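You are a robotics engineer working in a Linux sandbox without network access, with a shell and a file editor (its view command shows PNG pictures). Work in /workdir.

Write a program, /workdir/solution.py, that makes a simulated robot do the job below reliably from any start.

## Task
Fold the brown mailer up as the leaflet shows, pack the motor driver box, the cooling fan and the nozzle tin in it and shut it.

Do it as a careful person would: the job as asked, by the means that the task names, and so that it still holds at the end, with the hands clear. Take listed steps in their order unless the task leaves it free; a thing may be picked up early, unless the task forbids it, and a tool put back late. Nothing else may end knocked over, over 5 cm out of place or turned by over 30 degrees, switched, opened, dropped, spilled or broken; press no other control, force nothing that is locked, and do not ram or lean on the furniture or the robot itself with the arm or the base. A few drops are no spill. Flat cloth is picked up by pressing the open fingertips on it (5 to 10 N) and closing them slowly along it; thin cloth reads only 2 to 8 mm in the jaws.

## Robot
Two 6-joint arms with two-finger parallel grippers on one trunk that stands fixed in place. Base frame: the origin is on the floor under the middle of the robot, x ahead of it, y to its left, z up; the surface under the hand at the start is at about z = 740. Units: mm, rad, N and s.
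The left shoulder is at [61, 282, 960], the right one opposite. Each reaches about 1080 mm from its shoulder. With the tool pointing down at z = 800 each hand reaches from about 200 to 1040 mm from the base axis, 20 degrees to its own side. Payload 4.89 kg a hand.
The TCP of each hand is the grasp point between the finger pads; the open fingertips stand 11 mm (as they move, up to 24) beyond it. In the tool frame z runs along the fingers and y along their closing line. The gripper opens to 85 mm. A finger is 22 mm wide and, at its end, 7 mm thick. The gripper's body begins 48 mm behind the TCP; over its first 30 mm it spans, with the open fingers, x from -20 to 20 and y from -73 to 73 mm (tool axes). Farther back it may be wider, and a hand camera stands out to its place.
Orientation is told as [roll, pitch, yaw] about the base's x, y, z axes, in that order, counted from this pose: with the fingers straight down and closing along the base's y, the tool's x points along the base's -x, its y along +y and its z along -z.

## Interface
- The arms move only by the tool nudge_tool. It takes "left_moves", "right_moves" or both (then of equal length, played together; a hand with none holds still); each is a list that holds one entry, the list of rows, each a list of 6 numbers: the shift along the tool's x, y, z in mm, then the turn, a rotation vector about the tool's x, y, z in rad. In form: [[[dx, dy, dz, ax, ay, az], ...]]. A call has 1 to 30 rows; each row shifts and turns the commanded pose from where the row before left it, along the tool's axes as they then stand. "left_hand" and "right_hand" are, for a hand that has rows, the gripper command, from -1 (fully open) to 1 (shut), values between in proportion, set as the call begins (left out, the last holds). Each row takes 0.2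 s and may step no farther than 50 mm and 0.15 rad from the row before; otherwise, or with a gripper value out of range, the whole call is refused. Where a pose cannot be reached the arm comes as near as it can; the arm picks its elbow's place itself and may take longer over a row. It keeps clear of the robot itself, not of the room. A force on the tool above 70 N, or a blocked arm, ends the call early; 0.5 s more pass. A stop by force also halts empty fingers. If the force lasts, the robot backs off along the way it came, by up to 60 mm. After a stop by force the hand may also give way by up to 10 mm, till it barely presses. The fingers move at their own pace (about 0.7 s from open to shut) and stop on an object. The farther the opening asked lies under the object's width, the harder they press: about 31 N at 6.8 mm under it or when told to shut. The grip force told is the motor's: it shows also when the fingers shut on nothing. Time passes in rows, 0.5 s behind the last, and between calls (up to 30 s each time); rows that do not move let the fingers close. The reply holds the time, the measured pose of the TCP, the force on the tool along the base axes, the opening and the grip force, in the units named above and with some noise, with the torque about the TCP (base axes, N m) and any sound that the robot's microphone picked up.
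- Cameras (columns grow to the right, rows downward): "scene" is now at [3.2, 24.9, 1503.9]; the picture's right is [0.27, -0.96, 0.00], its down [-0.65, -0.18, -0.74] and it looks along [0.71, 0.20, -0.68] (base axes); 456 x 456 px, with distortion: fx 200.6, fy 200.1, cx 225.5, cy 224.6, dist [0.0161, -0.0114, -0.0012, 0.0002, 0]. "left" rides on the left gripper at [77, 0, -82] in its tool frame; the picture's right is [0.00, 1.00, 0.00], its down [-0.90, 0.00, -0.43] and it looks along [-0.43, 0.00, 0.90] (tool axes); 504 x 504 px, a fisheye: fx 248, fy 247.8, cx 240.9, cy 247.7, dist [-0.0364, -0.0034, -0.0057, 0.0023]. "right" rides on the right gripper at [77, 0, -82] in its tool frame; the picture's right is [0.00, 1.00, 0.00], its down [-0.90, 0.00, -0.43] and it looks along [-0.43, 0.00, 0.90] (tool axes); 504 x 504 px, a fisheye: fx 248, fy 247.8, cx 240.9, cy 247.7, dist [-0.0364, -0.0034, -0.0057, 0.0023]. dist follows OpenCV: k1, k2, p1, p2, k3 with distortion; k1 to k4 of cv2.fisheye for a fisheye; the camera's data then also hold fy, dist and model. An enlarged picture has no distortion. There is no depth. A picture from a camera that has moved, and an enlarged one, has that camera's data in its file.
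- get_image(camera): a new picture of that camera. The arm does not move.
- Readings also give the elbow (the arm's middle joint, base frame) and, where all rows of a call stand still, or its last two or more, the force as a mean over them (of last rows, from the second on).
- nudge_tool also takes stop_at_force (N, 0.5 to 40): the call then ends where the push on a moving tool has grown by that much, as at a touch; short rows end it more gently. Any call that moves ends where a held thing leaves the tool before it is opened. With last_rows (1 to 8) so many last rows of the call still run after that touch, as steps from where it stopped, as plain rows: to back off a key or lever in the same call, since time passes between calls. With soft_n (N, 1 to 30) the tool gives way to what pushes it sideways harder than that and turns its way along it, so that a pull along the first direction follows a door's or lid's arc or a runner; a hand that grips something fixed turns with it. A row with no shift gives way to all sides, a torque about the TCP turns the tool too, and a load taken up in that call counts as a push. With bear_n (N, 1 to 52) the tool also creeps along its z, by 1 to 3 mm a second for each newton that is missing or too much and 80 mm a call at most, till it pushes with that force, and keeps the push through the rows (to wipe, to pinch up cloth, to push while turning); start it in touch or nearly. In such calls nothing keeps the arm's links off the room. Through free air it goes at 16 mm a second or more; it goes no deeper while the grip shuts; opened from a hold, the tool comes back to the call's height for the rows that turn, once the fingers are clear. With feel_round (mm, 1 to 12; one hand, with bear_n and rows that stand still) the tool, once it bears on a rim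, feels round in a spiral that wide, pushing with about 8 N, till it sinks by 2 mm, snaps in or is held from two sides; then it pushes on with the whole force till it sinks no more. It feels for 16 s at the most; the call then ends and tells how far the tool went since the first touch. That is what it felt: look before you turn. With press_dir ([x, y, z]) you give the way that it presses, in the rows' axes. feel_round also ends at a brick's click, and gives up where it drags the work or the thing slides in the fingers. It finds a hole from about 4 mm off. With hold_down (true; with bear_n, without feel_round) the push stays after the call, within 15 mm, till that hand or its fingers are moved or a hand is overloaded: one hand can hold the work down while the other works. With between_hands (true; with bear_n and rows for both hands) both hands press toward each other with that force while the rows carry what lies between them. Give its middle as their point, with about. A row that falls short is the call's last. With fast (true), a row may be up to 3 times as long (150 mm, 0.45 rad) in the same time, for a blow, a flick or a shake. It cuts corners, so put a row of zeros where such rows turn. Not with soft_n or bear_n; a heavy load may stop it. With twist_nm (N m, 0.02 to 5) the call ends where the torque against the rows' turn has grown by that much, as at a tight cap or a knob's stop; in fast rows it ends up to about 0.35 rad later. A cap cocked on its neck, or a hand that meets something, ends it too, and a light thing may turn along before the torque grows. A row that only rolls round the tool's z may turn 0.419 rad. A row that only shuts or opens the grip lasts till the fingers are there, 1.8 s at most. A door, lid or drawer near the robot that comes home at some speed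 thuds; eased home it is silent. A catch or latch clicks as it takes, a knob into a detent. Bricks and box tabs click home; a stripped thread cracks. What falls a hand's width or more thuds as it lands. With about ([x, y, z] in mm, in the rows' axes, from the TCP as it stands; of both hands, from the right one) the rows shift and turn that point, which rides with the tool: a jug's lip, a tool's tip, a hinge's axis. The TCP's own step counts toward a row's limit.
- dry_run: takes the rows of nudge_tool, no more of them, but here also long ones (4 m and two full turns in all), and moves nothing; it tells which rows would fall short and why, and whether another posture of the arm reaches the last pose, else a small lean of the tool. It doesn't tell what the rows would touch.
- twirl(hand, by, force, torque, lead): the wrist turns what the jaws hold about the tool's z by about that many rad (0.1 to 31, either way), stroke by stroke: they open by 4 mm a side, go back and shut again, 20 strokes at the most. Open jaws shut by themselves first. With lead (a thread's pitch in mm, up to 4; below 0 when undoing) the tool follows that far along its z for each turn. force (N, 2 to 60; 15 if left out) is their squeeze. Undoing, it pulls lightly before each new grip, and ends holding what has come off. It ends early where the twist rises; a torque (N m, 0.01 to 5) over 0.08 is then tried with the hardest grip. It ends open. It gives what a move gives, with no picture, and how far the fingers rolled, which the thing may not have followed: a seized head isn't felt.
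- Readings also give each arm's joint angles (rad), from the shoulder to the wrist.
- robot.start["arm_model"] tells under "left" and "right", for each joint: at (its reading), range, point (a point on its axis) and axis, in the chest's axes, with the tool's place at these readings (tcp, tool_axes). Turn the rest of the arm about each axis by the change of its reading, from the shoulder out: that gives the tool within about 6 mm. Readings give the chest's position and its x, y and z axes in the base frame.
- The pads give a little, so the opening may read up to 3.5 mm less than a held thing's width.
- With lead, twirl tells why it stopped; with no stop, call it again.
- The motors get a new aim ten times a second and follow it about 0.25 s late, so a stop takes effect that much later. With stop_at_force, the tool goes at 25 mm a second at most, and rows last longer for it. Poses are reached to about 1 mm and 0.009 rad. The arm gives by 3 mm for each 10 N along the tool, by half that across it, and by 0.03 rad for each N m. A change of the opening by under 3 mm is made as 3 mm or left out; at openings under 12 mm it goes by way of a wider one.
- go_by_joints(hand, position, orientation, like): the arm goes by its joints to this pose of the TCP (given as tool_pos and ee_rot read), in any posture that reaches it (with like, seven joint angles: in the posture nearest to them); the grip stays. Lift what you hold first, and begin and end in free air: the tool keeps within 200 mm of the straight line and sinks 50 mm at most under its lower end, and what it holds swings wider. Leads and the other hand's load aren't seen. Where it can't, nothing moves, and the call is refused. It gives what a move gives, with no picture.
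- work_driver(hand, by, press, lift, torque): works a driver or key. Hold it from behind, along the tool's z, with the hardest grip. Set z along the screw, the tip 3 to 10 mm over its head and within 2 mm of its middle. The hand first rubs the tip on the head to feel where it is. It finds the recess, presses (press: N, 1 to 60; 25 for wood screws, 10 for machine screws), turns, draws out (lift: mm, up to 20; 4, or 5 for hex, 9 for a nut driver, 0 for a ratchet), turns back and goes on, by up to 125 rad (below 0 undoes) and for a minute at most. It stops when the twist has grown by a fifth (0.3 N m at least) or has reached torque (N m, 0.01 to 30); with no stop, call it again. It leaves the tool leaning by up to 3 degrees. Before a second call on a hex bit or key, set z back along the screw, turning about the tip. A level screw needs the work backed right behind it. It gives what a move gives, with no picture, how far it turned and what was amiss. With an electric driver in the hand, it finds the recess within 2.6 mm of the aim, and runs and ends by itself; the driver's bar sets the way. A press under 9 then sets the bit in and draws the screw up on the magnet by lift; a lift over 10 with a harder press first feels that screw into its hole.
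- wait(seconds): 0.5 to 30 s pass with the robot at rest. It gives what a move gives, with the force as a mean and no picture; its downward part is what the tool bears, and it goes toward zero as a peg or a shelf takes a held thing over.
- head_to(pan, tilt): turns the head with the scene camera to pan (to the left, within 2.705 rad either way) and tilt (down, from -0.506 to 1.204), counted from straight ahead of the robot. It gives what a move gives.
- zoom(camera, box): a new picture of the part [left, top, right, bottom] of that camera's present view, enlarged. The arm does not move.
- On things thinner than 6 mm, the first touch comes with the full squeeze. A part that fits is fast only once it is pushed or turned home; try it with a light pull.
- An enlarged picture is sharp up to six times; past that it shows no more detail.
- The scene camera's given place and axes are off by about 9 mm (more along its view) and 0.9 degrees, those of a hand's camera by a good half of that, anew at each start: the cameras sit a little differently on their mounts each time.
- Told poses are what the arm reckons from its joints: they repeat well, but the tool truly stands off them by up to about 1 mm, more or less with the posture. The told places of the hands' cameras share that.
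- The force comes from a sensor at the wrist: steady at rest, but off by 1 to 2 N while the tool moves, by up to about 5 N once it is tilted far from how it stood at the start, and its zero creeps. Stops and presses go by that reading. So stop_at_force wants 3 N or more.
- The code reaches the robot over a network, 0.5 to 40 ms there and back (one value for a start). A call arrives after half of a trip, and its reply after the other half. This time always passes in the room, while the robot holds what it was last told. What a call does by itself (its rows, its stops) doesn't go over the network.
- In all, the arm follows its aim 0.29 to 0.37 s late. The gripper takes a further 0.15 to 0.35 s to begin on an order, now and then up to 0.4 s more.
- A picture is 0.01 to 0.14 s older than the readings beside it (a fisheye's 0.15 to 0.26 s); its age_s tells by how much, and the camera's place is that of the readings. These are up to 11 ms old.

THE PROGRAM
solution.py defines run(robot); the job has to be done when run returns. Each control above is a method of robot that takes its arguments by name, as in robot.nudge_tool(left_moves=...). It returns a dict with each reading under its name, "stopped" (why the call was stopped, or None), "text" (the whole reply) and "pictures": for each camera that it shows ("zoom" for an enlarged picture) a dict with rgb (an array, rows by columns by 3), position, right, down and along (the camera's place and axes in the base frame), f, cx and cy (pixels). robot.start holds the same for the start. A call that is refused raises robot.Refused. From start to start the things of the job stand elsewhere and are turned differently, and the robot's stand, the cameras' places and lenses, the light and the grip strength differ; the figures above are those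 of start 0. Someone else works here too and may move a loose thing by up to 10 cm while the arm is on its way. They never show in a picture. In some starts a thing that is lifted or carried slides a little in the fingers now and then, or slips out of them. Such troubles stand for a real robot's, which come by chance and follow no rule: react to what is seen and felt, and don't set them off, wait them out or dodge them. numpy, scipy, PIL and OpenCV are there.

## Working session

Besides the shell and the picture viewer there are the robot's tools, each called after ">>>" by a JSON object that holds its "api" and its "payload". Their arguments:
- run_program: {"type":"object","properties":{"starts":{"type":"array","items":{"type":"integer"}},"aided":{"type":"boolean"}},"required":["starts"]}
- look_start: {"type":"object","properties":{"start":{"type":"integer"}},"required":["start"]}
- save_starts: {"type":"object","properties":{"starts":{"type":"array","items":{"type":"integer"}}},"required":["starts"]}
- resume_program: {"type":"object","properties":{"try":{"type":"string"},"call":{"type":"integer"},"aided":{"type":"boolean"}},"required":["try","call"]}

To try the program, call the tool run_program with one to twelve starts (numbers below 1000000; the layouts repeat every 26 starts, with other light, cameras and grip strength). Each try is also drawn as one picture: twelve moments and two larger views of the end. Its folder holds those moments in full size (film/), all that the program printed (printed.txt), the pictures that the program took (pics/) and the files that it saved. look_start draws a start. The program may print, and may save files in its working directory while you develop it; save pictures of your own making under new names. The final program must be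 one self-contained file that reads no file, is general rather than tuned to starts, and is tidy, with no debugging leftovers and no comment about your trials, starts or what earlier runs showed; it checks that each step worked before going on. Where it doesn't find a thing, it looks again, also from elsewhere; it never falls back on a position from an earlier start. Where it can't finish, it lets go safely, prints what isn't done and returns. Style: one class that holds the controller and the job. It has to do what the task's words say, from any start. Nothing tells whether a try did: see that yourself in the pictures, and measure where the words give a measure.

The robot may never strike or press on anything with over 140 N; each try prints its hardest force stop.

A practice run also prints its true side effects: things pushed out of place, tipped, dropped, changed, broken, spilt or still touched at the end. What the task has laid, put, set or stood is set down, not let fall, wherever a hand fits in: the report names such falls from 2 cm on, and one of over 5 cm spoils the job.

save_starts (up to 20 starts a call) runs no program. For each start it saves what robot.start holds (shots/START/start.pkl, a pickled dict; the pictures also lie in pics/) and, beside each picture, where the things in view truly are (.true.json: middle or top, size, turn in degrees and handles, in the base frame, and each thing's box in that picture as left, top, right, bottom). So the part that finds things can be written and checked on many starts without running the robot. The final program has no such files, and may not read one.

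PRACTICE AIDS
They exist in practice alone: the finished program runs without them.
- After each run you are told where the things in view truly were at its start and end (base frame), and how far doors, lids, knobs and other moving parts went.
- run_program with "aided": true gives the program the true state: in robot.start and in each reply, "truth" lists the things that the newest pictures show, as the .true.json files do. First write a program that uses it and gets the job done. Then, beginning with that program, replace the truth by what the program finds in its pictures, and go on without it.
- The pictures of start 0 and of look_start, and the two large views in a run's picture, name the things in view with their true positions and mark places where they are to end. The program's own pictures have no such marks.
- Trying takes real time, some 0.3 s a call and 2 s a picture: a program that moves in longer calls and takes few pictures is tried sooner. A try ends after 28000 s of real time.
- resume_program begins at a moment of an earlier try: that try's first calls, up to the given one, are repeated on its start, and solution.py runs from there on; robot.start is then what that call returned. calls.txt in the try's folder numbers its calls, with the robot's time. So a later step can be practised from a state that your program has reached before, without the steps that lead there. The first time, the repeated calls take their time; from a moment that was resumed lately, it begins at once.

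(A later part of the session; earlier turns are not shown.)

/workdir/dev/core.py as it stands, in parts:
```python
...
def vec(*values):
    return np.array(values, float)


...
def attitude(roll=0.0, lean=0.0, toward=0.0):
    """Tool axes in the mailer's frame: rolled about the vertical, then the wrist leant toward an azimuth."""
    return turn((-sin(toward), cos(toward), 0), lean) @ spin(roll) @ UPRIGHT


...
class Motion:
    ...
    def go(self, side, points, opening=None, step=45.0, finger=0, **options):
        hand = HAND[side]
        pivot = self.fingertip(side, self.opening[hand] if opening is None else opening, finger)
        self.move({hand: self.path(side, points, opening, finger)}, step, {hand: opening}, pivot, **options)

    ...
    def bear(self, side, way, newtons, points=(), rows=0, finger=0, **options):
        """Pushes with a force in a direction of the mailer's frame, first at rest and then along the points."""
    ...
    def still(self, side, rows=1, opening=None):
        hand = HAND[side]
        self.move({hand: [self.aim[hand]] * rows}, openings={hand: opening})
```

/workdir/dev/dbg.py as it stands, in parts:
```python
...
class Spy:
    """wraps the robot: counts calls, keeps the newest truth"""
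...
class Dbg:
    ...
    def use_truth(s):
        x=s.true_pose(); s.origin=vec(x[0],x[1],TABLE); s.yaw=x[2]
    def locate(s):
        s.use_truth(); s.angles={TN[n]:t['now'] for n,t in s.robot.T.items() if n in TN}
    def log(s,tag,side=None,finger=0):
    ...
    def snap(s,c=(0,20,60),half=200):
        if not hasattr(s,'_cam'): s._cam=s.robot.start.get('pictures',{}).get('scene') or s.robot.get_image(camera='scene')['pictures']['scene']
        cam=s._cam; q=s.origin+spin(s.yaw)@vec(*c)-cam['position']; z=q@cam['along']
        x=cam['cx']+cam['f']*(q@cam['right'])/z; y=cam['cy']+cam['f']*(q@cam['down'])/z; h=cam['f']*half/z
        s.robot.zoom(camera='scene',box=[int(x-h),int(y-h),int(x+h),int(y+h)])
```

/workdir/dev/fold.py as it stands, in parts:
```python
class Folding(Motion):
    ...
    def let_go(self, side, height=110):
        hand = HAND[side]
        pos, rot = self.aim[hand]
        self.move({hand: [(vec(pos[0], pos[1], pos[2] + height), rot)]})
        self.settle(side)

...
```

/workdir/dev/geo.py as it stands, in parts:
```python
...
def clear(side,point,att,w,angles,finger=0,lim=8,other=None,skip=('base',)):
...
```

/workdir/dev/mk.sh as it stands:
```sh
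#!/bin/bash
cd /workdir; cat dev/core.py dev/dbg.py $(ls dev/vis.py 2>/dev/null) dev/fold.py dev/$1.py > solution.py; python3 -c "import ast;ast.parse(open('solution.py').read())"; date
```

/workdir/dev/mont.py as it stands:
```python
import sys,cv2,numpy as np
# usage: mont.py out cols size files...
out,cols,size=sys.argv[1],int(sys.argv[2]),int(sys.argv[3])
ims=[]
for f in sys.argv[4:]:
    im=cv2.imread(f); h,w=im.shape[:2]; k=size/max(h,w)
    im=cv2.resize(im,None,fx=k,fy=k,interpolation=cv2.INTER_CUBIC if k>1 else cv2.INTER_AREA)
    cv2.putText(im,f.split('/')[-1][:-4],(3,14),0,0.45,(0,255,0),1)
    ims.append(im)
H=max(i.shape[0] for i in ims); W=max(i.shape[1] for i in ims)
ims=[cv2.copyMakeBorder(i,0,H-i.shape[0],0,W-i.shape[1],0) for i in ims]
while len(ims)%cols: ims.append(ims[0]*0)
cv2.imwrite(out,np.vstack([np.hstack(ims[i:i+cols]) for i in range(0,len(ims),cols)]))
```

```bash
cd /workdir && cat dev/geo.py dev/ikcheck.py dev/arm.py dev/cam.py dev/last.sh
```

```text
"""offline checks: hand point cloud vs panels, Fake robot with IK"""
import sys; sys.path.insert(0,'/workdir/dev')
exec(open('/workdir/dev/core.py').read())
from arm import arms
from functools import lru_cache
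np.set_printoptions(precision=1,suppress=True,linewidth=200)
def box(x,y,z,h=3.):
    g=[np.linspace(a,b,max(2,int(abs(b-a)/h)+2)) for a,b in (x,y,z)]
    P=np.stack(np.meshgrid(*g,indexing='ij'),-1); m=np.zeros(P.shape[:3],bool)
    m[[0,-1]]=1; m[:,[0,-1]]=1; m[:,:,[0,-1]]=1; return P[m]
def link(a,b,r,hx):
    a,b=vec(*a),vec(*b); L=np.linalg.norm(b-a); d=(b-a)/L; P=box((-hx,hx),(-r,r),(-r*.7,L+r*.7),4)
    return np.c_[P[:,0],a+np.outer(P[:,2],d)+np.outer(P[:,1],(d[1],-d[0]))]
def cyl(r,z0,z1): return np.array([(r*cos(a),r*sin(a),z) for a in range(0,360,10) for z in np.arange(z0,z1,6)])
@lru_cache(None)
def cloud(w):
    """tool frame, origin TCP"""
    t=tip_reach(w); h=w/2; q=0.8*(1-w/85); P={}
    pad=box((-11,11),(h,h+6.5),(t-37.5,t),2); ex=np.abs(pad[:,0])-6; ez=pad[:,2]-(t-5); k=(ex>0)&(ez>0)&(np.hypot(ex,ez)>5.3); pad=pad[~k]
    kn=(30.6+31.5*np.cos(q)+6.1*np.sin(q),-138.4+54.9+31.5*np.sin(q)-6.1*np.cos(q))
    half={'pad':pad,'backing':box((-7.5,7.5),(h+6.5,h+13),(t-42,t-7)),'follower':link((h+8,t-44),(h+25,t-51),5,13.5),
          'knuckle':np.r_[link((h+25,t-51),kn,6,10),link((30.6,-83.5),kn,7,10)],'link':link((13.2,-77.5),(h+7.5,t-44.5),5,19.5)}
    for n,p in half.items(): P[n]=np.r_[p,p*(1,-1,1)]
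    P['body']=np.r_[box((-19.5,19.5),(-37,37),(-90,-62),4),cyl(37.5,-170,-85),cyl(42,-290,-170)]
    P['box']=box((-55,-30),(-20,20),(-132,-92),5); P['camera']=np.r_[box((63,102),(-20,20),(-121,-80),5),box((30,70),(-8,8),(-125,-105),5)]
    return P
def polydist(Q,O):
    O=np.array(O,float); d=np.full(len(Q),1e9); ins=np.zeros(len(Q),bool)
    for a,b in zip(O,np.roll(O,-1,0)):
        e=b-a; L=e@e
        if L<1e-9: continue
        t=np.clip((Q-a)@e/L,0,1); d=np.minimum(d,np.linalg.norm(Q-a-np.outer(t,e),axis=1))
        if e[1]: ins^=((a[1]>Q[:,1])!=(b[1]>Q[:,1]))&(Q[:,0]<a[0]+(Q[:,1]-a[1])*e[0]/e[1])
    return np.where(ins,0,d)
def hand_pts(side,point,att,w,finger=0):
    m=Motion.__new__(Motion); m.origin=vec(0,0,0); m.yaw=0
    p,R=m.path(side,[(point,att)],w,finger)[0][:2]
    return {n:p+P@R.T for n,P in cloud(w).items()}
ab=lambda n:''.join(w[0] for w in n.split('_')) if '_' in n else n
def clear(side,point,att,w,angles,finger=0,lim=8,other=None,skip=('base',)):
    H=hand_pts(side,point,att,w,finger); F=fold(angles); out=[]
    for n,(R,t) in F.items():
        if n in skip: continue
        res=[]
        for k,P in H.items():
            Q=(P-t)@R; dz=np.abs(Q[:,2]-HALF)-HALF; m=dz<lim
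            if m.any():
                d=np.hypot(polydist(Q[m,:2],PANELS[n][3]),np.maximum(dz[m],0)).min()
                if d<lim: res.append(f'{k}{d:.0f}')
        if res: out.append(f'{ab(n)}:'+','.join(res))
    res=[f'{k}{P[:,2].min():.0f}' for k,P in H.items() if P[:,2].min()<lim]
    if res: out.append('TABLE:'+','.join(res))
    if other is not None:
        from scipy.spatial import cKDTree
        T=cKDTree(np.concatenate(list(hand_pts(*other).values())))
        d,k=min((T.query(P)[0].min(),k) for k,P in H.items()); out.append(f'other:{k}{d:.0f}')
    return ' '.join(out)
class Fake:
    class Refused(Exception): pass
    def __init__(s,verbose=True):
        import pickle
        s.A=arms(); s.start=pickle.load(open('/workdir/shots/0/start.pkl','rb')); s.r={k:v for k,v in s.start.items() if k!='pictures'}; s.r['stopped']=None; s.r['text']=''
        s.q={h:np.array(s.start[h+'_joint angles']) for h in s.A}; s.n=0; s.verbose=verbose
        s.P={h:(np.array(s.start[h+'_tool_pos']),Rotation.from_euler('xyz',s.start[h+'_ee_rot']).as_matrix()@DOWN) for h in s.A}
    def nudge_tool(s,**a):
        s.n+=1
        for h in s.A:
            if h+'_moves' not in a: continue
            rows=a[h+'_moves'][0]; p,R=s.P[h]; jump=0; bad=0; low=1e9; w2=9
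            for r in rows:
                assert np.linalg.norm(r[:3])<=50 and np.linalg.norm(r[3:])<=0.15
                p=p+R@vec(*r[:3]); R=R@Rotation.from_rotvec(r[3:]).as_matrix()
                q,ok=s.A[h].ik(p,R,s.q[h]); jump=max(jump,np.abs(q-s.q[h]).max()); bad+=not ok; s.q[h]=q
                J=s.A[h].fk(q)[2][3:]; low=min([low]+[z-TABLE for x,y,z in J if x>540]); w2=min(w2,abs(np.sin(q[5])))
            s.P[h]=(p,R)
            if h+'_hand' in a: s.r[h+'_gripper_width']=(1-a[h+'_hand'])*42.5
            s.r[h+'_tool_pos']=list(p); s.r[h+'_ee_rot']=list(Rotation.from_matrix(R@DOWN).as_euler('xyz'))
            if bad or jump>0.3 or low<95 or w2<0.3 or abs(q[6])>2.9: print(f'  !! call {s.n} {h} bad{bad} jump{jump:.2f} low{low:.0f} sinw2 {w2:.2f} q',np.degrees(q).round())
        s.r['time_s']+=len(rows)*0.2+0.5
        return dict(s.r)
    def __getattr__(s,k): return lambda **a: dict(s.r)
import sys
exec(open('/workdir/dev/geo.py').read()); exec(open('/workdir/dev/fold.py').read())
class J(Folding):
    def log(s,tag,*a): s.tags.append(f'{tag}#{s.robot.n}')
    def snap(s): pass
    def locate(s): s.angles={}
j=J(Fake()); j.tags=[]; j.origin=vec(float(sys.argv[1]),float(sys.argv[2]),TABLE); j.yaw=float(sys.argv[3])
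j.move({'left':j.path(-1,[((0,0,100),attitude())]),'right':[(vec(600,-350,1000),DOWN)]})
j.raise_back(1); j.raise_front(1); j.locate(); j.fold_ear(1,'front'); j.fold_ear(1,'back'); j.roll_side(1)
print(j.reading['time_s'], ' '.join(j.tags) if len(sys.argv)>4 else '')
import numpy as np
from scipy.spatial.transform import Rotation as Rot
import pickle
def rod(a,t):
    K=np.array([[0,-a[2],a[1]],[a[2],0,-a[0]],[-a[1],a[0],0]]); return np.eye(3)+np.sin(t)*K+(1-np.cos(t))*K@K
class Arm:
    def __init__(s,m,chest=(0,0,960)):
        s.at=np.array(m['at']); s.rng=np.array(m['range']); s.pt=np.array(m['point'])+chest; s.ax=np.array(m['axis'])
        s.tcp=np.array(m['tcp'])+chest; s.R=np.array(m['tool_axes']).T; s.J=[0,1,3,4,5,6]
    def fk(s,q):
        R=np.eye(3); t=np.zeros(3); pts=[];axs=[]
        for j in s.J:
            pts.append(R@s.pt[j]+t); axs.append(R@s.ax[j])
            Q=rod(s.ax[j]/np.linalg.norm(s.ax[j]),q[j]-s.at[j]); t=t+R@(s.pt[j]-Q@s.pt[j]); R=R@Q
        return R@s.tcp+t,R@s.R,np.array(pts),np.array(axs)
    def ik(s,p,R,q=None,it=60):
        q=(s.at if q is None else q).copy()
        for i in range(it):
            a,A,pts,axs=s.fk(q)
            e=np.r_[p-a,200*Rot.from_matrix(R@A.T).as_rotvec()]
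            if np.linalg.norm(e)<0.3: return q,True
            J=np.vstack([np.cross(axs,a-pts).T,200*axs.T])
            d=np.linalg.solve(J.T@J+100*np.eye(6),J.T@e); d*=min(1,0.25/np.abs(d).max())
            q[s.J]+=d; q=np.clip(q,s.rng[:,0],s.rng[:,1])
        return q,False
def arms():
    m=pickle.load(open('/workdir/shots/0/start.pkl','rb'))['arm_model']
    return {h:Arm(m[h]) for h in m}
import numpy as np, cv2, json
def load(p):
    c=json.load(open(p+'.json')); c['rgb']=cv2.imread(p+'.png')[:,:,::-1].copy(); return c
def project(c,P):
    M=np.array([c['right'],c['down'],c['along']],float)
    q=(P-np.array(c['position']))@M.T
    x,y,z=q[...,0],q[...,1],q[...,2]
    fy=c.get('fy',c['f'])
    if c.get('model')=='fisheye':
        r=np.hypot(x,y)+1e-9; t=np.arctan2(r,z); k=c['dist']
        td=t*(1+k[0]*t**2+k[1]*t**4+k[2]*t**6+k[3]*t**8)
        a,b=x/r*td,y/r*td
    else:
        a,b=x/z,y/z
        if 'dist' in c:
            k1,k2,p1,p2,k3=c['dist']; r2=a*a+b*b; f=1+k1*r2+k2*r2**2+k3*r2**3
            a,b=a*f+2*p1*a*b+p2*(r2+2*a*a), b*f+p1*(r2+2*b*b)+2*p2*a*b
    return np.stack([c['f']*a+c['cx'],fy*b+c['cy']],-1)
def rect(c,o,yaw,ur,vr,z,res):
    u=np.arange(ur[0],ur[1],res); v=np.arange(vr[1],vr[0],-res)
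    U,Vv=np.meshgrid(u,v); a=np.radians(yaw)
    P=np.stack([o[0]+U*np.cos(a)-Vv*np.sin(a),o[1]+U*np.sin(a)+Vv*np.cos(a),U*0+z],-1)
    m=project(c,P).astype(np.float32)
    return cv2.remap(c['rgb'],m[...,0],m[...,1],cv2.INTER_CUBIC)
#!/bin/bash
# montage of the zoom pictures of the newest run: last.sh cols size
cd /workdir; R=$(ls -d runs/* | tail -1); python3 dev/mont.py /tmp/a.png ${1:-3} ${2:-400} $R/pics/*zoom.png; echo $R
```

```bash
cd /workdir && dev/last.sh 3 500; cat runs/024_start4/calls.txt | tail -22
```

```text
runs/024_start4
44 100.5 s nudge_tool
45 103.2 s nudge_tool
46 107.0 s nudge_tool
47 108.7 s nudge_tool
48 110.5 s nudge_tool
49 111.8 s nudge_tool
50 113.4 s nudge_tool
51 115.0 s nudge_tool
52 118.3 s nudge_tool
53 119.7 s nudge_tool
54 122.7 s nudge_tool
55 126.2 s nudge_tool
56 129.6 s nudge_tool
57 129.7 s zoom
58 132.7 s nudge_tool
59 137.3 s nudge_tool
60 137.4 s zoom
61 138.4 s nudge_tool
62 139.7 s nudge_tool
63 140.7 s nudge_tool
64 141.8 s nudge_tool
65 141.8 s zoom
```

View /tmp/a.png

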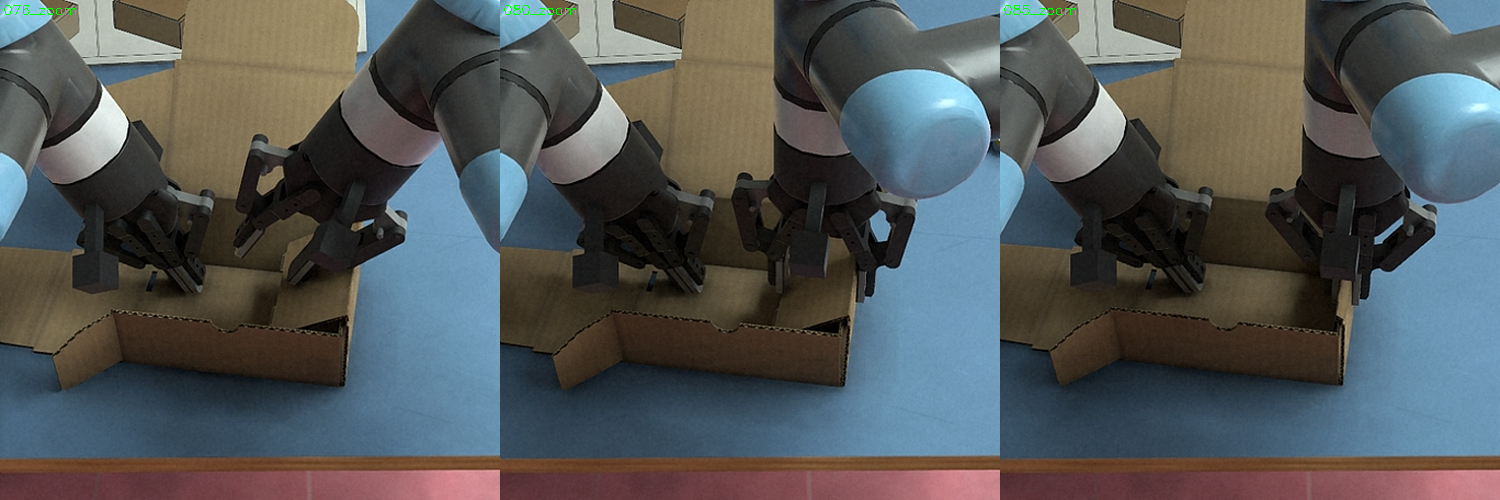

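View /workdir/runs/024_start4/film.png

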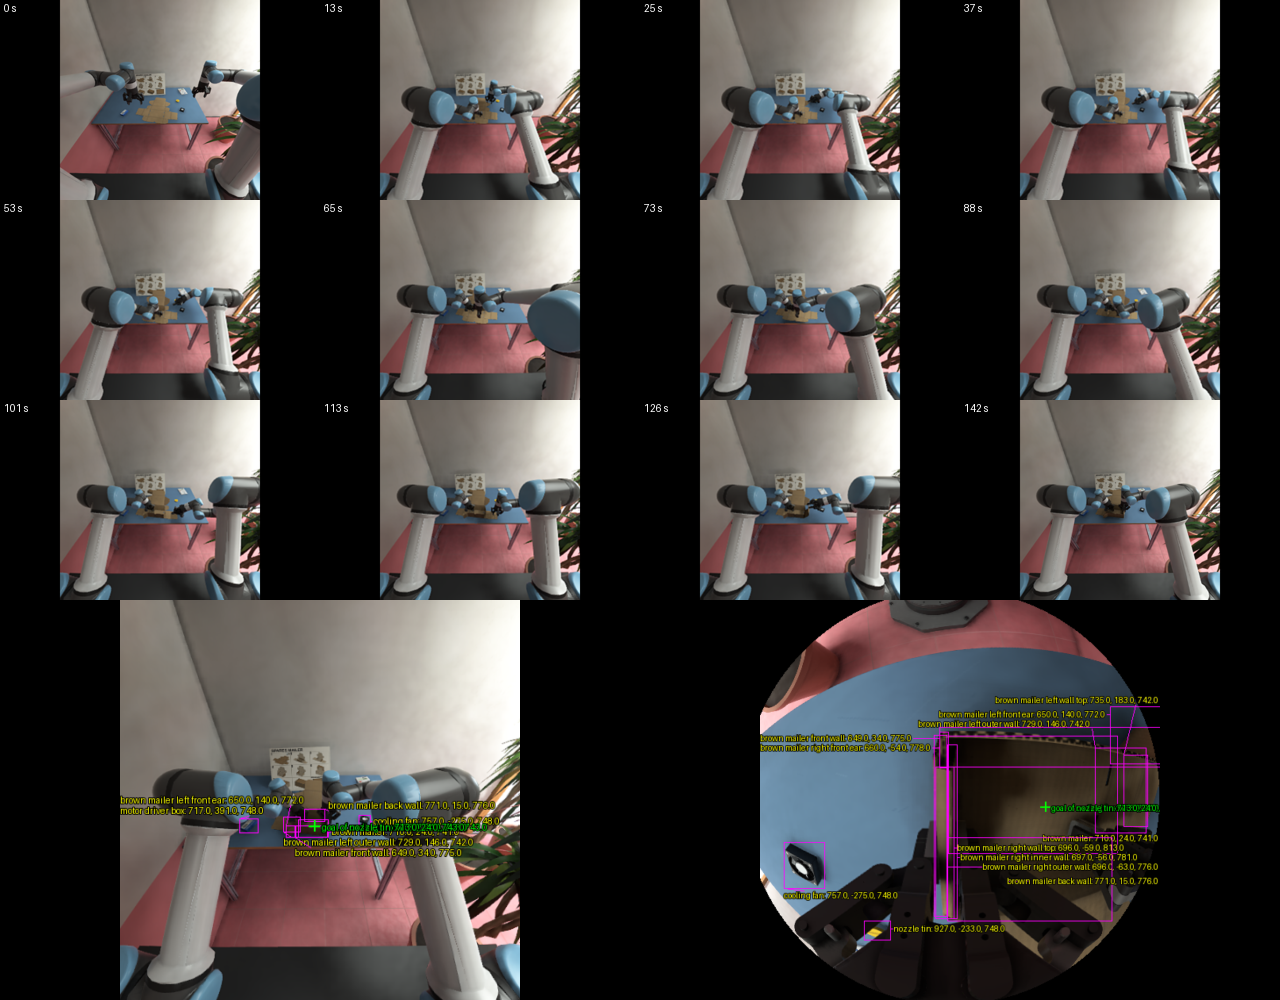

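```bash
cd /workdir
cat > dev/e10.py <<'E'
class Job(Folding,Dbg): pass
def run(robot):
    j=Job(Spy(robot)); j.use_truth(); j.opening={'left':0,'right':56}
    try:
        j.log('start',1,1)
        j.let_go(-1,30)
        j.log('holder off',1,1)
        j.go(1,[((74,0,42),attitude())],step=7)
        j.still(1,1,32); j.log('32',1)
        j.go(1,[((80,0,42),attitude())],20,step=3); j.log('20',1)
        j.go(1,[((85,0,40),attitude())],10,step=3); j.still(1,2); j.log('10',1)
        for n in (15,25,35,45):
            j.bear(1,vec(0,0,-1),n,rows=6); j.log(f'bear{n}',1)
        j.snap()
        j.still(1,1,40); j.let_go(1,80); j.log('off',1); j.snap()
    except Setback as e:
        print('SETBACK',str(e)[:200]); j.log('end'); j.snap()
E
dev/mk.sh e10
```

```text
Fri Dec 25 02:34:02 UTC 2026
```

>>> {"api": "resume_program", "payload": {"try": "024_start4", "call": 59, "aided": true}}

```text
start 4: the program ran to its end; ended at 159 s after 16 calls; force stops 0; side effects: mailer right inner is still touched; picture: runs/025_start4/film.png
truly, at the start (base frame, mm): brown mailer middle [706.0, 23.0, 741.0], turned -100.0 degrees; motor driver box middle [717.0, 391.0, 748.0], turned 156.0 degrees; brown mailer inside top [710.0, 23.0, 743.0], turned -100.0 degrees; cooling fan middle [757.0, -275.0, 748.0], turned 152.0 degrees; nozzle tin middle [921.0, -249.0, 748.0], turned 77.0 degrees; brown mailer left front ear middle [637.0, 147.0, 741.0], turned to -0.0 degrees (shut 90.0, open 0.0); brown mailer right inner wall middle [671.0, -172.0, 741.0], turned to 0.0 degrees (shut 90.0, open 0.0); brown mailer front wall middle [617.0, 39.0, 741.0], turned to 0.0 degrees (shut 90.0, open 0.0); brown mailer right wall top middle [677.0, -135.0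, 741.0], turned to 0.0 degrees (shut 90.0, open 0.0); brown mailer left outer wall middle [728.0, 144.0, 741.0], turned to -0.0 degrees (shut 90.0, open 0.0); brown mailer left wall top middle [734.0, 182.0, 741.0], turned to 0.0 degrees (shut 90.0, open 0.0); brown mailer left inner wall middle [741.0, 218.0, 741.0], turned to 0.0 degrees (shut 90.0, open 0.0); brown mailer right outer wall middle [684.0, -98.0, 741.0], turned to -0.0 degrees (shut 90.0, open 0.0); brown mailer right front ear middle [598.0, -69.0, 741.0], turned to -0.0 degrees (shut 90.0, open 0.0); brown mailer right back ear middle [774.0, -101.0, 741.0], turned to 0.0 degrees (shut 90.0, open 0.0); brown mailer left back ear middle [814.0, 116.0, 741.0], turned to 0.0 degrees (shut 90.0, open 0.0)
truly, at the end (base frame, mm): brown mailer middle [699.0, 10.0, 756.0], turned -98.0 degrees; motor driver box middle [717.0, 391.0, 748.0], turned 156.0 degrees; brown mailer inside top [703.0, 10.0, 758.0], turned -98.0 degrees; cooling fan middle [757.0, -275.0, 748.0], turned 152.0 degrees; nozzle tin middle [927.0, -233.0, 748.0], turned 82.0 degrees; brown mailer right wall top middle [688.0, -77.0, 838.0], turned to 35.0 degrees (shut 90.0, open 0.0); brown mailer right inner wall middle [692.0, -46.0, 825.0], turned to 84.6 degrees (shut 90.0, open 0.0); brown mailer right outer wall middle [688.0, -78.0, 801.0], turned to 81.7 degrees (shut 90.0, open 0.0); brown mailer right back ear middle [725.0, -75.0, 802.0], turned to 87.6 degrees (shut 90.0, open 0.0); brown mailer right front ear middle [653.0, -66.0, 803.0], turned to 87.7 degrees (shut 90.0, open 0.0); brown mailer left back ear middle [788.0, 108.0, 773.0], turned to -32.7 degrees (shut 90.0, open 0.0); brown mailer left outer wall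 middle [715.0, 131.0, 744.0], turned to 3.6 degrees (shut 90.0, open 0.0); brown mailer back wall middle [762.0, 6.0, 790.0], turned to 80.9 degrees (shut 90.0, open 0.0); brown mailer right lid wing middle [784.0, -89.0, 882.0], turned to 21.6 degrees (shut 90.0, open 0.0); brown mailer left wall top middle [720.0, 169.0, 742.0], turned to 1.7 degrees (shut 90.0, open 0.0); brown mailer front wall middle [639.0, 22.0, 790.0], turned to 81.6 degrees (shut 90.0, open 0.0)
truly, parts that move: brown mailer left front ear turns from 90 (shut) to 0 (open) degrees: -0 at the start, -78.8 to 0.1 on the way, -40.6 at the end; brown mailer right inner wall turns from 90 (shut) to 0 (open) degrees: 0 at the start, -0.1 to 133.2 on the way, 84.6 at the end; brown mailer front wall turns from 90 (shut) to 0 (open) degrees: 0 at the start, 0 to 162 on the way, 81.6 at the end; brown mailer right wall top turns from 90 (shut) to 0 (open) degrees: 0 at the start, -1.3 to 61 on the way, 35 at the end; brown mailer left outer wall turns from 90 (shut) to 0 (open) degrees: -0 at the start, -0 to 3.7 on the way, 3.6 at the end; brown mailer left wall top turns from 90 (shut) to 0 (open) degrees: 0 at the start, 0 to 1.7 on the way, 1.7 at the end; brown mailer left inner wall turns from 90 (shut) to 0 (open) degrees: 0 at the start, 0 to 0 on the way, -0 at the end; brown mailer right outer wall turns from 90 (shut) to 0 (open) degrees: -0 at the start, -0 to 90.4 on the way, 81.7 at the end
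start #0 t137 tip[90.9  3.4 41.4] F[0.3 0.3 1.1] w56 off[0. 0. 0.] back=80 front=81 lbe=-34 rbe=89 rfe=89 ri=116 ro=88 rt=10 rw=22
holder off #1 t138 tip[90.9  4.1 40.2] F[0.1 0.8 0.3] w56 off[-0.6 -0.3 -0.1] lfe=-41 ri=118
32 #3 t142 tip[74.1 -0.4 38.4] F[0.3 0.2 0.7] w32 off[ 1.3 -4.7 -0.4] ri=133 ro=90
20 #4 t144 tip[79.7 -0.4 41.5] F[ 0.3  0.2 -0.8] w21 off[ 1.5 -4.6 -0.3] tilt1 ri=127 rt=31
10 #6 t147 tip[84.8 -0.7 39.6] F[ 0.9 -0.3  1. ] w12 off[ 2.4 -5.1 -0.6] ri=124 rt=49
bear15 #7 t149 tip[85.4  0.4 32.2] F[2.9 1.  7.8] w11 off[ 1.5 -4.6 -0.3] ri=121 rt=56
bear25 #9 t152 tip[84.6  0.1 23.8] F[ 4.3 -6.1 25. ] w9 off[-0.2 -5.5 -0. ] rt=58
bear35 #10 t153 tip[84.5  0.2 23.6] F[ 5.9 -8.4 36. ] w9 off[-0.2 -5.3 -0. ] 
bear45 #11 t155 tip[84.5  0.5 23.4] F[  5.2 -11.3  43.6] w9 off[-0.2 -5.1 -0. ] ri=119 rt=61
off #15 t159 tip[85.5  0.1 83.4] F[ 0.8  0.6 -0.4] w40 off[15.5 -6.3  1.1] tilt7 lbe=-33 lo=4 lt=2 ri=85 ro=82 rt=35
```

```bash
cd /workdir && dev/last.sh 2 700; cat runs/025_start4/printed.txt | head -5; ls runs/025_start4/pics | tail
```

```text
runs/025_start4
start #0 t137 tip[90.9  3.4 41.4] F[0.3 0.3 1.1] w56 off[0. 0. 0.] back=80 front=81 lbe=-34 rbe=89 rfe=89 ri=116 ro=88 rt=10 rw=22
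holder off #1 t138 tip[90.9  4.1 40.2] F[0.1 0.8 0.3] w56 off[-0.6 -0.3 -0.1] lfe=-41 ri=118
32 #3 t142 tip[74.1 -0.4 38.4] F[0.3 0.2 0.7] w32 off[ 1.3 -4.7 -0.4] ri=133 ro=90
20 #4 t144 tip[79.7 -0.4 41.5] F[ 0.3  0.2 -0.8] w21 off[ 1.5 -4.6 -0.3] tilt1 ri=127 rt=31
10 #6 t147 tip[84.8 -0.7 39.6] F[ 0.9 -0.3  1. ] w12 off[ 2.4 -5.1 -0.6] ri=124 rt=49
094_scene.json
094_scene.png
095_zoom.json
095_zoom.png
098_zoom.json
098_zoom.png
```

View /tmp/a.png

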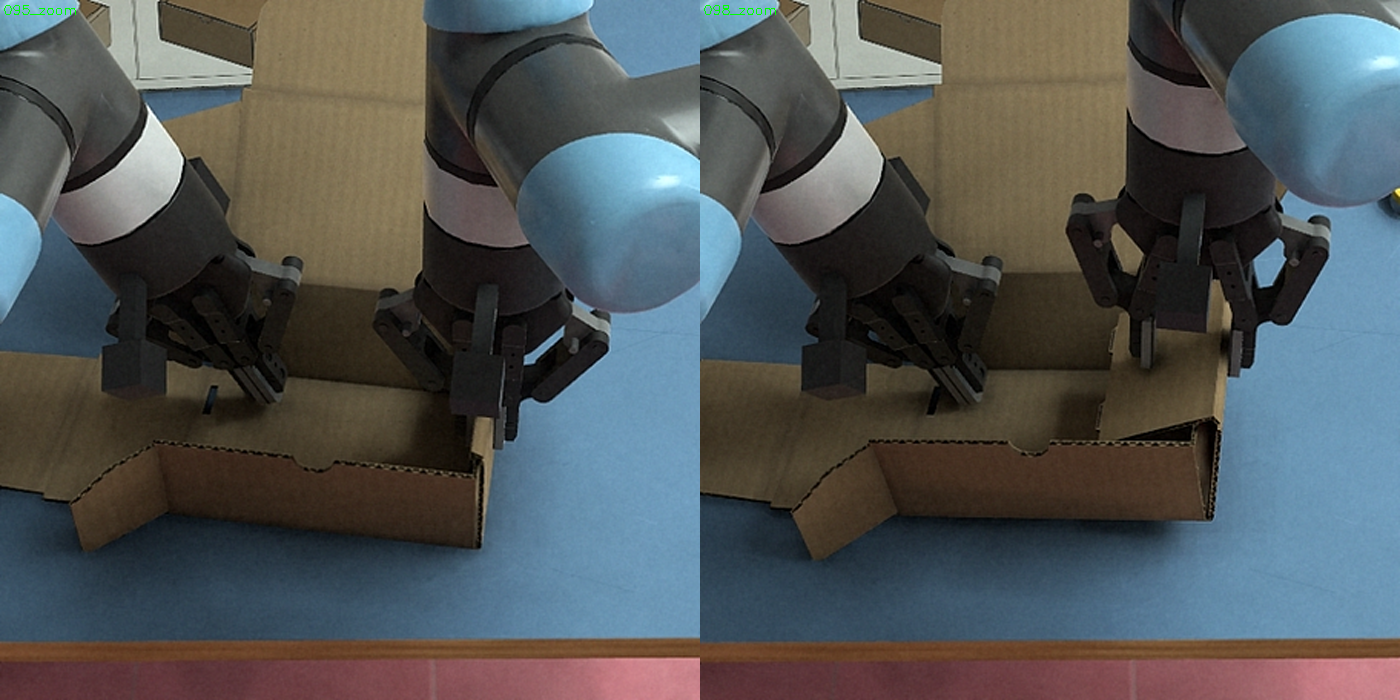

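```bash
cd /workdir && sed -i "s/ w{s.reading\[HAND\[side\]+'_gripper_width'\]:.0f}\"/ w{s.reading[HAND[side]+'_gripper_width']:.0f}\/{s.reading[HAND[side]+'_gripper_force']:.0f}\"/" dev/dbg.py && grep -n gripper_force dev/dbg.py; sed -n 58,70p runs/025_start4/calls.txt
cat > /tmp/t.py <<'E'
exec(open('/workdir/dev/geo.py').read())
A=dict(front=81,back=80,lid=-32,right_outer=90,right_top=50,right_inner=128,right_front_ear=89,right_back_ear=89,left_front_ear=-41,left_back_ear=-34,right_wing=22)
for tw in (0,-20,-30,-45):
  for ln in (40,50,60):
    for roll in (tw,tw-90,tw+90):
        print(tw,ln,roll,clear(-1,(-82,-38,82),attitude(roll,ln,tw),0,A,other=(1,(85,0,40),attitude(),10)))
E
python3 /tmp/t.py
```

```text
38:        if side: out+=f" tip{s.tip(side,finger)} F{s.force(side)} w{s.reading[HAND[side]+'_gripper_width']:.0f}/{s.reading[HAND[side]+'_gripper_force']:.0f}"
58 132.7 s nudge_tool
59 137.3 s nudge_tool
60 138.3 s nudge_tool
61 140.2 s nudge_tool
62 141.9 s nudge_tool
63 143.7 s nudge_tool
64 145.5 s nudge_tool
65 147.2 s nudge_tool
66 149.0 s nudge_tool
67 150.1 s nudge_tool
68 151.5 s nudge_tool
69 153.3 s nudge_tool
70 155.2 s nudge_tool
0 40 0 rt:pad6 ri:pad5 other:body1
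0 40 -90 rt:pad6 ri:pad5 other:knuckle1
0 40 90 rt:pad6 ri:pad5 other:knuckle1
0 50 0 rt:pad6 ri:pad4 other:knuckle1
0 50 -90 rt:pad6 ri:pad4 other:follower1
0 50 90 front:camera8 rt:pad6 ri:pad4 other:follower1
0 60 0 rfe:pad8 rt:pad4 ri:pad3 other:follower5
0 60 -90 rfe:pad8 rt:pad4 ri:pad3 other:knuckle1
0 60 90 front:camera4 rfe:pad8 rt:pad4 ri:pad3 lfe:camera7 other:knuckle1
-20 40 -20 rt:pad4 ri:pad4 other:knuckle1
-20 40 -110 rt:pad5 ri:pad4 other:camera1
-20 40 70 rt:pad5 ri:pad4 other:knuckle1
-20 50 -20 rt:pad3 ri:pad2 other:knuckle7
-20 50 -110 rfe:pad8 rt:pad4 ri:pad2,backing8 other:camera1
-20 50 70 front:camera1 rfe:pad8 rt:pad4 ri:pad2,backing8 other:knuckle1
-20 60 -20 front:knuckle1 rfe:pad7 rt:pad2 ri:pad2,backing8 other:pad8
-20 60 -110 rfe:pad7 ro:pad8 rt:pad2,backing7 ri:pad1,backing6 other:knuckle6
-20 60 70 front:camera0 rfe:pad7 ro:pad8 rt:pad2,backing7 ri:pad1,backing6 lfe:camera5 other:knuckle6
-30 40 -30 rt:pad3 ri:pad3 other:knuckle1
-30 40 -120 rt:pad4 ri:pad3,backing8 other:camera1
-30 40 60 rt:pad4 ri:pad3,backing8 other:knuckle1
-30 50 -30 rfe:pad8 rt:pad2 ri:pad2,backing7 other:knuckle3
-30 50 -120 rfe:pad7 rt:pad3,backing7 ri:pad2,backing6 other:camera2
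-30 50 60 rfe:pad7 rt:pad3,backing7 ri:pad2,backing6 other:backing8
-30 60 -30 front:knuckle7 rfe:pad7 ro:pad7 rt:pad1,backing7 ri:pad2,backing6 other:knuckle5
-30 60 -120 rfe:pad6 ro:pad7 rt:pad1,backing5 ri:pad1,backing5 other:backing8
-30 60 60 rfe:pad6 ro:pad7 rt:pad1,backing5 ri:pad1,backing5 other:backing8
-45 40 -45 rt:pad2,backing7 ri:pad3,backing6 other:body0
-45 40 -135 rfe:pad8 rt:pad2,backing7 ri:pad2,backing8 other:link1
-45 40 45 rfe:pad8 rt:pad2,backing7 ri:pad2,backing8 other:link1
-45 50 -45 rfe:pad7 ro:pad7 rt:pad1,backing5 ri:pad2,backing4 other:body1
-45 50 -135 rfe:pad7 ro:pad7 rt:pad1,backing5 ri:pad1,backing6 other:body1
-45 50 45 rfe:pad7 ro:pad7 rt:pad1,backing5 ri:pad1,backing6 other:body1
-45 60 -45 rfe:pad6,backing7 ro:pad6 rt:pad1,backing4 ri:pad2,backing3 other:knuckle1
-45 60 -135 rfe:pad6 ro:pad6 rt:pad0,backing3 ri:pad0,backing4 other:body8
-45 60 45 rfe:pad6 ro:pad6 rt:pad0,backing3 ri:pad0,backing4 other:body8
```

```bash
cd /workdir && cat > /tmp/t.py <<'E'
exec(open('/workdir/dev/geo.py').read())
A=dict(front=81,back=80,lid=-32,right_outer=90,right_top=50,right_inner=128,right_front_ear=89,right_back_ear=89,left_front_ear=-41,left_back_ear=-34,right_wing=22)
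import re
for rv,lv in ((-25,32),(25,-32)):
  for tw in (0,15,30):
    tw*=np.sign(lv)
    for ln in (30,45,55):
      for roll in (tw,tw-90):
        a=attitude(roll,ln,tw)
        s=clear(-1,(-83,lv,74),a,0,A,other=(1,(85,rv,45),attitude(),10))
        print(rv,tw,ln,roll-tw,re.sub(r'r(t|i|o|fe|be):(pad\d,?|backing\d,?)+ ','',s))
E
python3 /tmp/t.py
```

```text
-25 0 30 0 other:knuckle1
-25 0 30 -90 other:body1
-25 0 45 0 other:knuckle1
-25 0 45 -90 other:knuckle1
-25 0 55 0 other:knuckle13
-25 0 55 -90 other:knuckle1
-25 15 30 0 other:knuckle0
-25 15 30 -90 other:camera1
-25 15 45 0 other:knuckle0
-25 15 45 -90 lid:knuckle6 other:camera2
-25 15 55 0 back:knuckle2 lid:knuckle0,box2 other:knuckle14
-25 15 55 -90 lid:knuckle0,box4 other:knuckle14
-25 30 30 0 other:knuckle1
-25 30 30 -90 other:camera0
-25 30 45 0 lid:follower8,knuckle0,body7,box3 tuck:box7 other:knuckle2
-25 30 45 -90 lid:knuckle0,box0 other:camera4
-25 30 55 0 back:follower7,knuckle4 lid:follower1,knuckle0,body0,box0 tuck:body3,box0 other:knuckle16
-25 30 55 -90 lid:follower3,knuckle0,body0,box0 tuck:body3 other:camera19
25 0 30 0 other:knuckle0
25 0 30 -90 other:body1
25 0 45 0 other:knuckle1
25 0 45 -90 other:knuckle1
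25 0 55 0 other:knuckle10
25 0 55 -90 other:knuckle1
25 -15 30 0 other:body1
25 -15 30 -90 other:body1
25 -15 45 0 other:knuckle1
25 -15 45 -90 other:camera3
25 -15 55 0 front:knuckle2 other:knuckle6
25 -15 55 -90 other:knuckle14
25 -30 30 0 other:knuckle1
25 -30 30 -90 other:link0
25 -30 45 0 other:knuckle1
25 -30 45 -90 other:camera3
25 -30 55 0 front:follower7,knuckle5 other:knuckle3
25 -30 55 -90 other:camera10
```

```bash
cd /workdir && cat > dev/e10.py <<'E'
class Job(Folding,Dbg): pass
def run(robot):
    j=Job(Spy(robot)); j.use_truth(); j.opening={'left':0,'right':56}
    try:
        j.go(1,[((90.5,25,45),attitude())],finger=1,step=10)
        j.log('start',1,1)
        a=attitude(-105,55,-15)
        j.let_go(-1,30); j.go(-1,[((20,0,110),attitude(0,40,0)),((-20,-40,110),a)])
        j.locate(); j.log('holder off',1,1)
        j.go(1,[((74,25,45),attitude())],step=7)
        j.go(1,[((76,25,45),attitude())],28,step=3)
        j.go(1,[((80,25,45),attitude())],19,step=3)
        j.go(1,[((85,25,45),attitude())],11,step=3); j.still(1,2); j.log('11',1); j.locate()
        j.go(-1,[((-70,-32,90),a),((-86,-32,84),a)],step=20); j.log('over',-1)
        for n in (8,15,25,35,45):
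            j.bear(-1,vec(0,0,-1),n,rows=6); j.log(f'bear{n}',-1)
        j.log('R',1)
        j.snap()
        j.go(1,[((78,25,45),attitude())],28,step=3); j.log('open',1)
        j.let_go(-1,20); j.log('off',1); j.snap()
    except Setback as e:
        print('SETBACK',str(e)[:200]); j.log('end'); j.snap()
E
dev/mk.sh e10
```

```text
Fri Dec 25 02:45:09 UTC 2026
```

>>> {"api": "resume_program", "payload": {"try": "024_start4", "call": 59, "aided": true}}

```text
start 4: the program ran to its end; ended at 165 s after 19 calls; force stops 0; side effects: mailer right side is still touched; mailer right inner is still touched; picture: runs/026_start4/film.png
truly, at the start (base frame, mm): brown mailer middle [706.0, 23.0, 741.0], turned -100.0 degrees; motor driver box middle [717.0, 391.0, 748.0], turned 156.0 degrees; brown mailer inside top [710.0, 23.0, 743.0], turned -100.0 degrees; cooling fan middle [757.0, -275.0, 748.0], turned 152.0 degrees; nozzle tin middle [921.0, -249.0, 748.0], turned 77.0 degrees; brown mailer left front ear middle [637.0, 147.0, 741.0], turned to -0.0 degrees (shut 90.0, open 0.0); brown mailer right inner wall middle [671.0, -172.0, 741.0], turned to 0.0 degrees (shut 90.0, open 0.0); brown mailer front wall middle [617.0, 39.0, 741.0], turned to 0.0 degrees (shut 90.0, open 0.0); brown mailer right wall top middle [677.0, -135.0, 741.0], turned to 0.0 degrees (shut 90.0, open 0.0); brown mailer left outer wall middle [728.0, 144.0, 741.0], turned to -0.0 degrees (shut 90.0, open 0.0); brown mailer left wall top middle [734.0, 182.0, 741.0], turned to 0.0 degrees (shut 90.0, open 0.0); brown mailer left inner wall middle [741.0, 218.0, 741.0], turned to 0.0 degrees (shut 90.0, open 0.0); brown mailer right outer wall middle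 [684.0, -98.0, 741.0], turned to -0.0 degrees (shut 90.0, open 0.0); brown mailer right front ear middle [598.0, -69.0, 741.0], turned to -0.0 degrees (shut 90.0, open 0.0); brown mailer right back ear middle [774.0, -101.0, 741.0], turned to 0.0 degrees (shut 90.0, open 0.0); brown mailer left back ear middle [814.0, 116.0, 741.0], turned to 0.0 degrees (shut 90.0, open 0.0)
truly, at the end (base frame, mm): brown mailer middle [669.0, 14.0, 743.0], turned -79.0 degrees; brown mailer inside top [673.0, 14.0, 744.0], turned -79.0 degrees; cooling fan middle [757.0, -275.0, 748.0], turned 152.0 degrees; nozzle tin middle [927.0, -233.0, 748.0], turned 82.0 degrees; brown mailer right back ear middle [722.0, -62.0, 780.0], turned to 89.5 degrees (shut 90.0, open 0.0); brown mailer right wall top middle [686.0, -70.0, 815.0], turned to 47.4 degrees (shut 90.0, open 0.0); brown mailer right inner wall middle [683.0, -57.0, 785.0], turned to 114.7 degrees (shut 90.0, open 0.0); brown mailer right front ear middle [649.0, -77.0, 781.0], turned to 89.5 degrees (shut 90.0, open 0.0); brown mailer right outer wall middle [686.0, -73.0, 779.0], turned to 89.7 degrees (shut 90.0, open 0.0); brown mailer front wall middle [608.0, 2.0, 777.0], turned to 80.1 degrees (shut 90.0, open 0.0); brown mailer right lid wing middle [785.0, -65.0, 858.0], turned to 21.6 degrees (shut 90.0, open 0.0); brown mailer back wall middle [730.0, 26.0, 777.0], turned to 80.6 degrees (shut 90.0, open 0.0); brown mailer lid middle [772.0, 35.0, 851.0], turned to -32.0 degrees (shut 90.0, open 0.0); brown mailer left front ear middle [574.0, 104.0, 773.0], turned to -31.6 degrees (shut 90.0, open 0.0); brown mailer left outer wall middle [644.0, 134.0, 742.0], turned to 0.6 degrees (shut 90.0, open 0.0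); brown mailer left back ear middle [721.0, 133.0, 772.0], turned to -31.4 degrees (shut 90.0, open 0.0)
truly, parts that move: brown mailer left front ear turns from 90 (shut) to 0 (open) degrees: -0 at the start, -40.6 to -0 on the way, -31.6 at the end; brown mailer right inner wall turns from 90 (shut) to 0 (open) degrees: 0 at the start, 0 to 133.4 on the way, 114.7 at the end; brown mailer front wall turns from 90 (shut) to 0 (open) degrees: 0 at the start, 0 to 81.5 on the way, 80.1 at the end; brown mailer right wall top turns from 90 (shut) to 0 (open) degrees: 0 at the start, 0 to 60.3 on the way, 47.4 at the end; brown mailer left outer wall turns from 90 (shut) to 0 (open) degrees: -0 at the start, -0 to 0.6 on the way, 0.6 at the end; brown mailer left wall top turns from 90 (shut) to 0 (open) degrees: 0 at the start, 0 to 0 on the way, -0 at the end; brown mailer left inner wall turns from 90 (shut) to 0 (open) degrees: 0 at the start, 0 to 0 on the way, 0 at the end; brown mailer right outer wall turns from 90 (shut) to 0 (open) degrees: -0 at the start, -0 to 90.4 on the way, 89.7 at the end
start #1 t139 tip[90.8 24.7 44.2] F[ 0.1 -0.5  0.8] w56/0 off[0. 0. 0.] back=80 front=81 lbe=-34 lid=-32 rbe=89 rfe=89 ri=116 ro=88 rt=8 rw=22
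holder off #3 t143 tip[92.2 25.8 43.8] F[0.2 0.3 0. ] w56/1 off[0. 0. 0.] lfe=-41
11 #8 t151 tip[85.2 24.5 43.3] F[ 0.7  0.3 -0.4] w12/6 off[ 2.3 -1.4 -0.1] ri=122 ro=90 rt=50
over #9 t153 tip[-86.7 -31.8  83.1] F[1.9 3.1 0.1] w0/34 off[0.2 0.  0.1] 
bear8 #10 t155 tip[-85.4 -31.7  78.5] F[4.  3.3 6.1] w0/35 off[-0.2 -1.   0.5] tilt1 rt=53
bear15 #11 t157 tip[-84.1 -30.8  74. ] F[ 7.4  2.4 11.5] w0/34 off[-0.  -2.   1.3] tilt2 ri=120
bear25 #12 t158 tip[-82.6 -31.4  65.4] F[11.   2.4 17.7] w0/33 off[-1.4 -7.   4.4] tilt5 rt=58
bear35 #13 t160 tip[-84.1 -32.1  47.2] F[ 5.   4.9 30.5] w0/35 off[  5.9 -15.5  10.4] tilt1 lfe=-39 rt=60
bear45 #14 t162 tip[-83.8 -31.7  44.4] F[ 3.8  7.1 42.8] w0/34 off[  5.7 -16.3  11.1] tilt2 lfe=-36
R #14 t162 tip[83.6 25.2 45.2] F[ 4.1 -2.   1.5] w14/10 off[  5.7 -16.3  11.1] tilt2 
open #17 t164 tip[78.5 25.1 44.2] F[2.5 1.2 1.1] w28/1 off[ 15.  -33.   20.9] tilt3 lfe=-32 ri=118 rt=50
off #18 t165 tip[77.8 25.2 43.8] F[0.6 0.7 0.1] w28/1 off[ 15.  -35.5  20.4] tilt1 ri=115 rt=47
```

```bash
cd /workdir; dev/last.sh 2 700
```

```text
runs/026_start4
```

View /tmp/a.png

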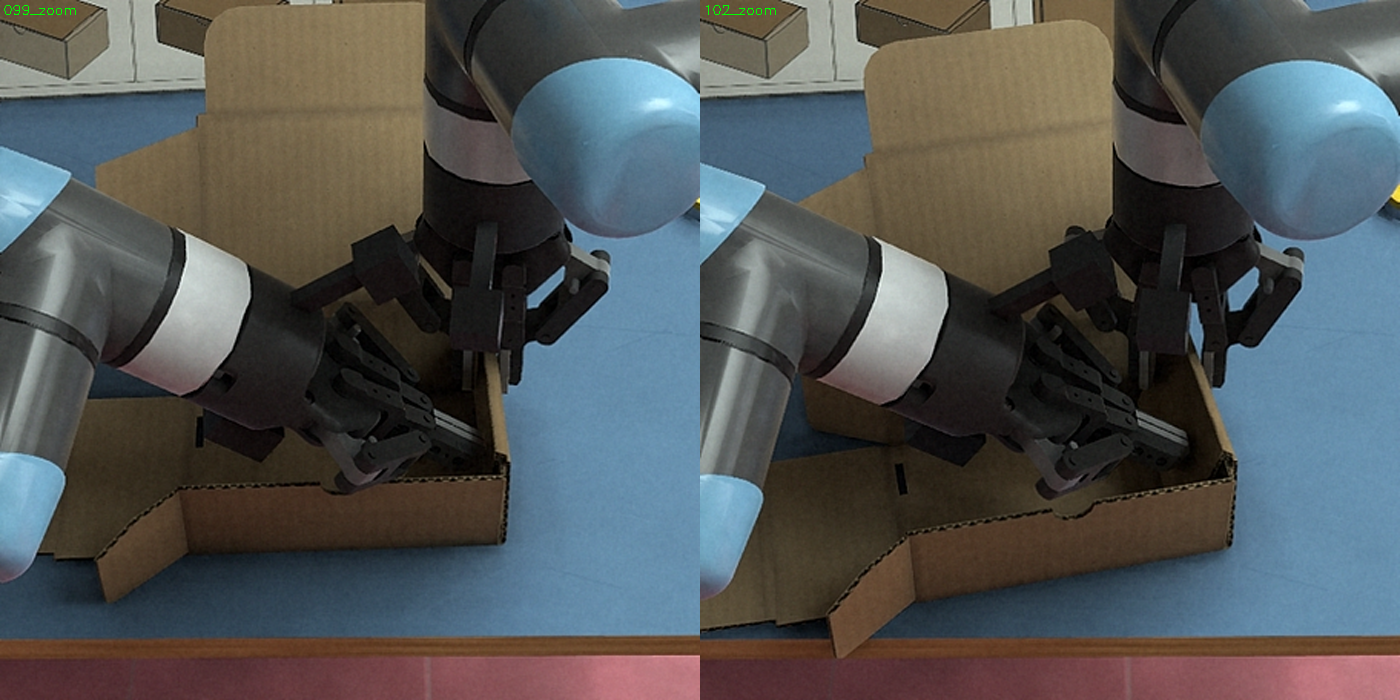

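```bash
cd /workdir && cat > /tmp/t.py <<'E'
exec(open('/workdir/dev/geo.py').read())
A=dict(front=81,back=80,lid=-32,right_outer=90,right_top=50,right_inner=128,right_front_ear=89,right_back_ear=89,left_front_ear=-41,left_back_ear=-34,right_wing=22)
import re
for rv,lv in ((-25,22),(25,-20),(30,-10)):
  for tw in (0,):
    for ln in (35,42,50):
      for roll in (tw,tw-90):
        a=attitude(roll,ln,tw)
        s=clear(-1,(-75,lv,8),a,0,A,other=(1,(85,rv,48),attitude(),10))
        print(rv,lv,tw,ln,roll-tw,re.sub(r'r(t|i|o|fe|be):(pad\d,?|backing\d,?)+ ','',s),'|',clear(-1,(-75,lv,8),a,0,A,other=(1,(82,rv,72),attitude(),0)).split()[-1])
E
python3 /tmp/t.py
```

```text
-25 22 0 35 0 lid:box7 TABLE:pad4,backing6 other:body10 | other:body16
-25 22 0 35 -90 back:knuckle0,body8 lid:knuckle0 TABLE:pad4 other:camera1 | other:camera3
-25 22 0 42 0 front:camera3 lid:box0 TABLE:pad4,backing5 other:body15 | other:knuckle18
-25 22 0 42 -90 back:knuckle0,body6 lid:knuckle0 TABLE:pad3 other:camera1 | other:camera2
-25 22 0 50 0 front:camera0 back:box0 lid:box0 TABLE:pad3,backing3 other:body22 | other:knuckle24
-25 22 0 50 -90 back:follower8,knuckle0,body4 lid:knuckle0 TABLE:pad2,backing7 other:camera4 | other:camera8
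25 -20 0 35 0 TABLE:pad4,backing6 other:body8 | other:body15
25 -20 0 35 -90 front:knuckle0 TABLE:pad4 other:camera1 | other:camera2
25 -20 0 42 0 TABLE:pad4,backing5 other:body13 | other:knuckle17
25 -20 0 42 -90 front:knuckle0,body7 TABLE:pad3 other:camera1 | other:camera2
25 -20 0 50 0 TABLE:pad3,backing3 other:body21 | other:knuckle22
25 -20 0 50 -90 front:knuckle0,body5 TABLE:pad2,backing7 other:camera2 | other:camera6
30 -10 0 35 0 TABLE:pad4,backing6 other:body6 | other:knuckle11
30 -10 0 35 -90 front:knuckle0 TABLE:pad4 other:camera1 | other:camera1
30 -10 0 42 0 front:camera5 TABLE:pad4,backing5 other:body8 | other:knuckle12
30 -10 0 42 -90 front:knuckle0 TABLE:pad3 other:camera1 | other:camera1
30 -10 0 50 0 front:camera4 TABLE:pad3,backing3 other:knuckle17 | other:knuckle18
30 -10 0 50 -90 front:knuckle0 TABLE:pad2,backing7 other:camera1 | other:camera1
```

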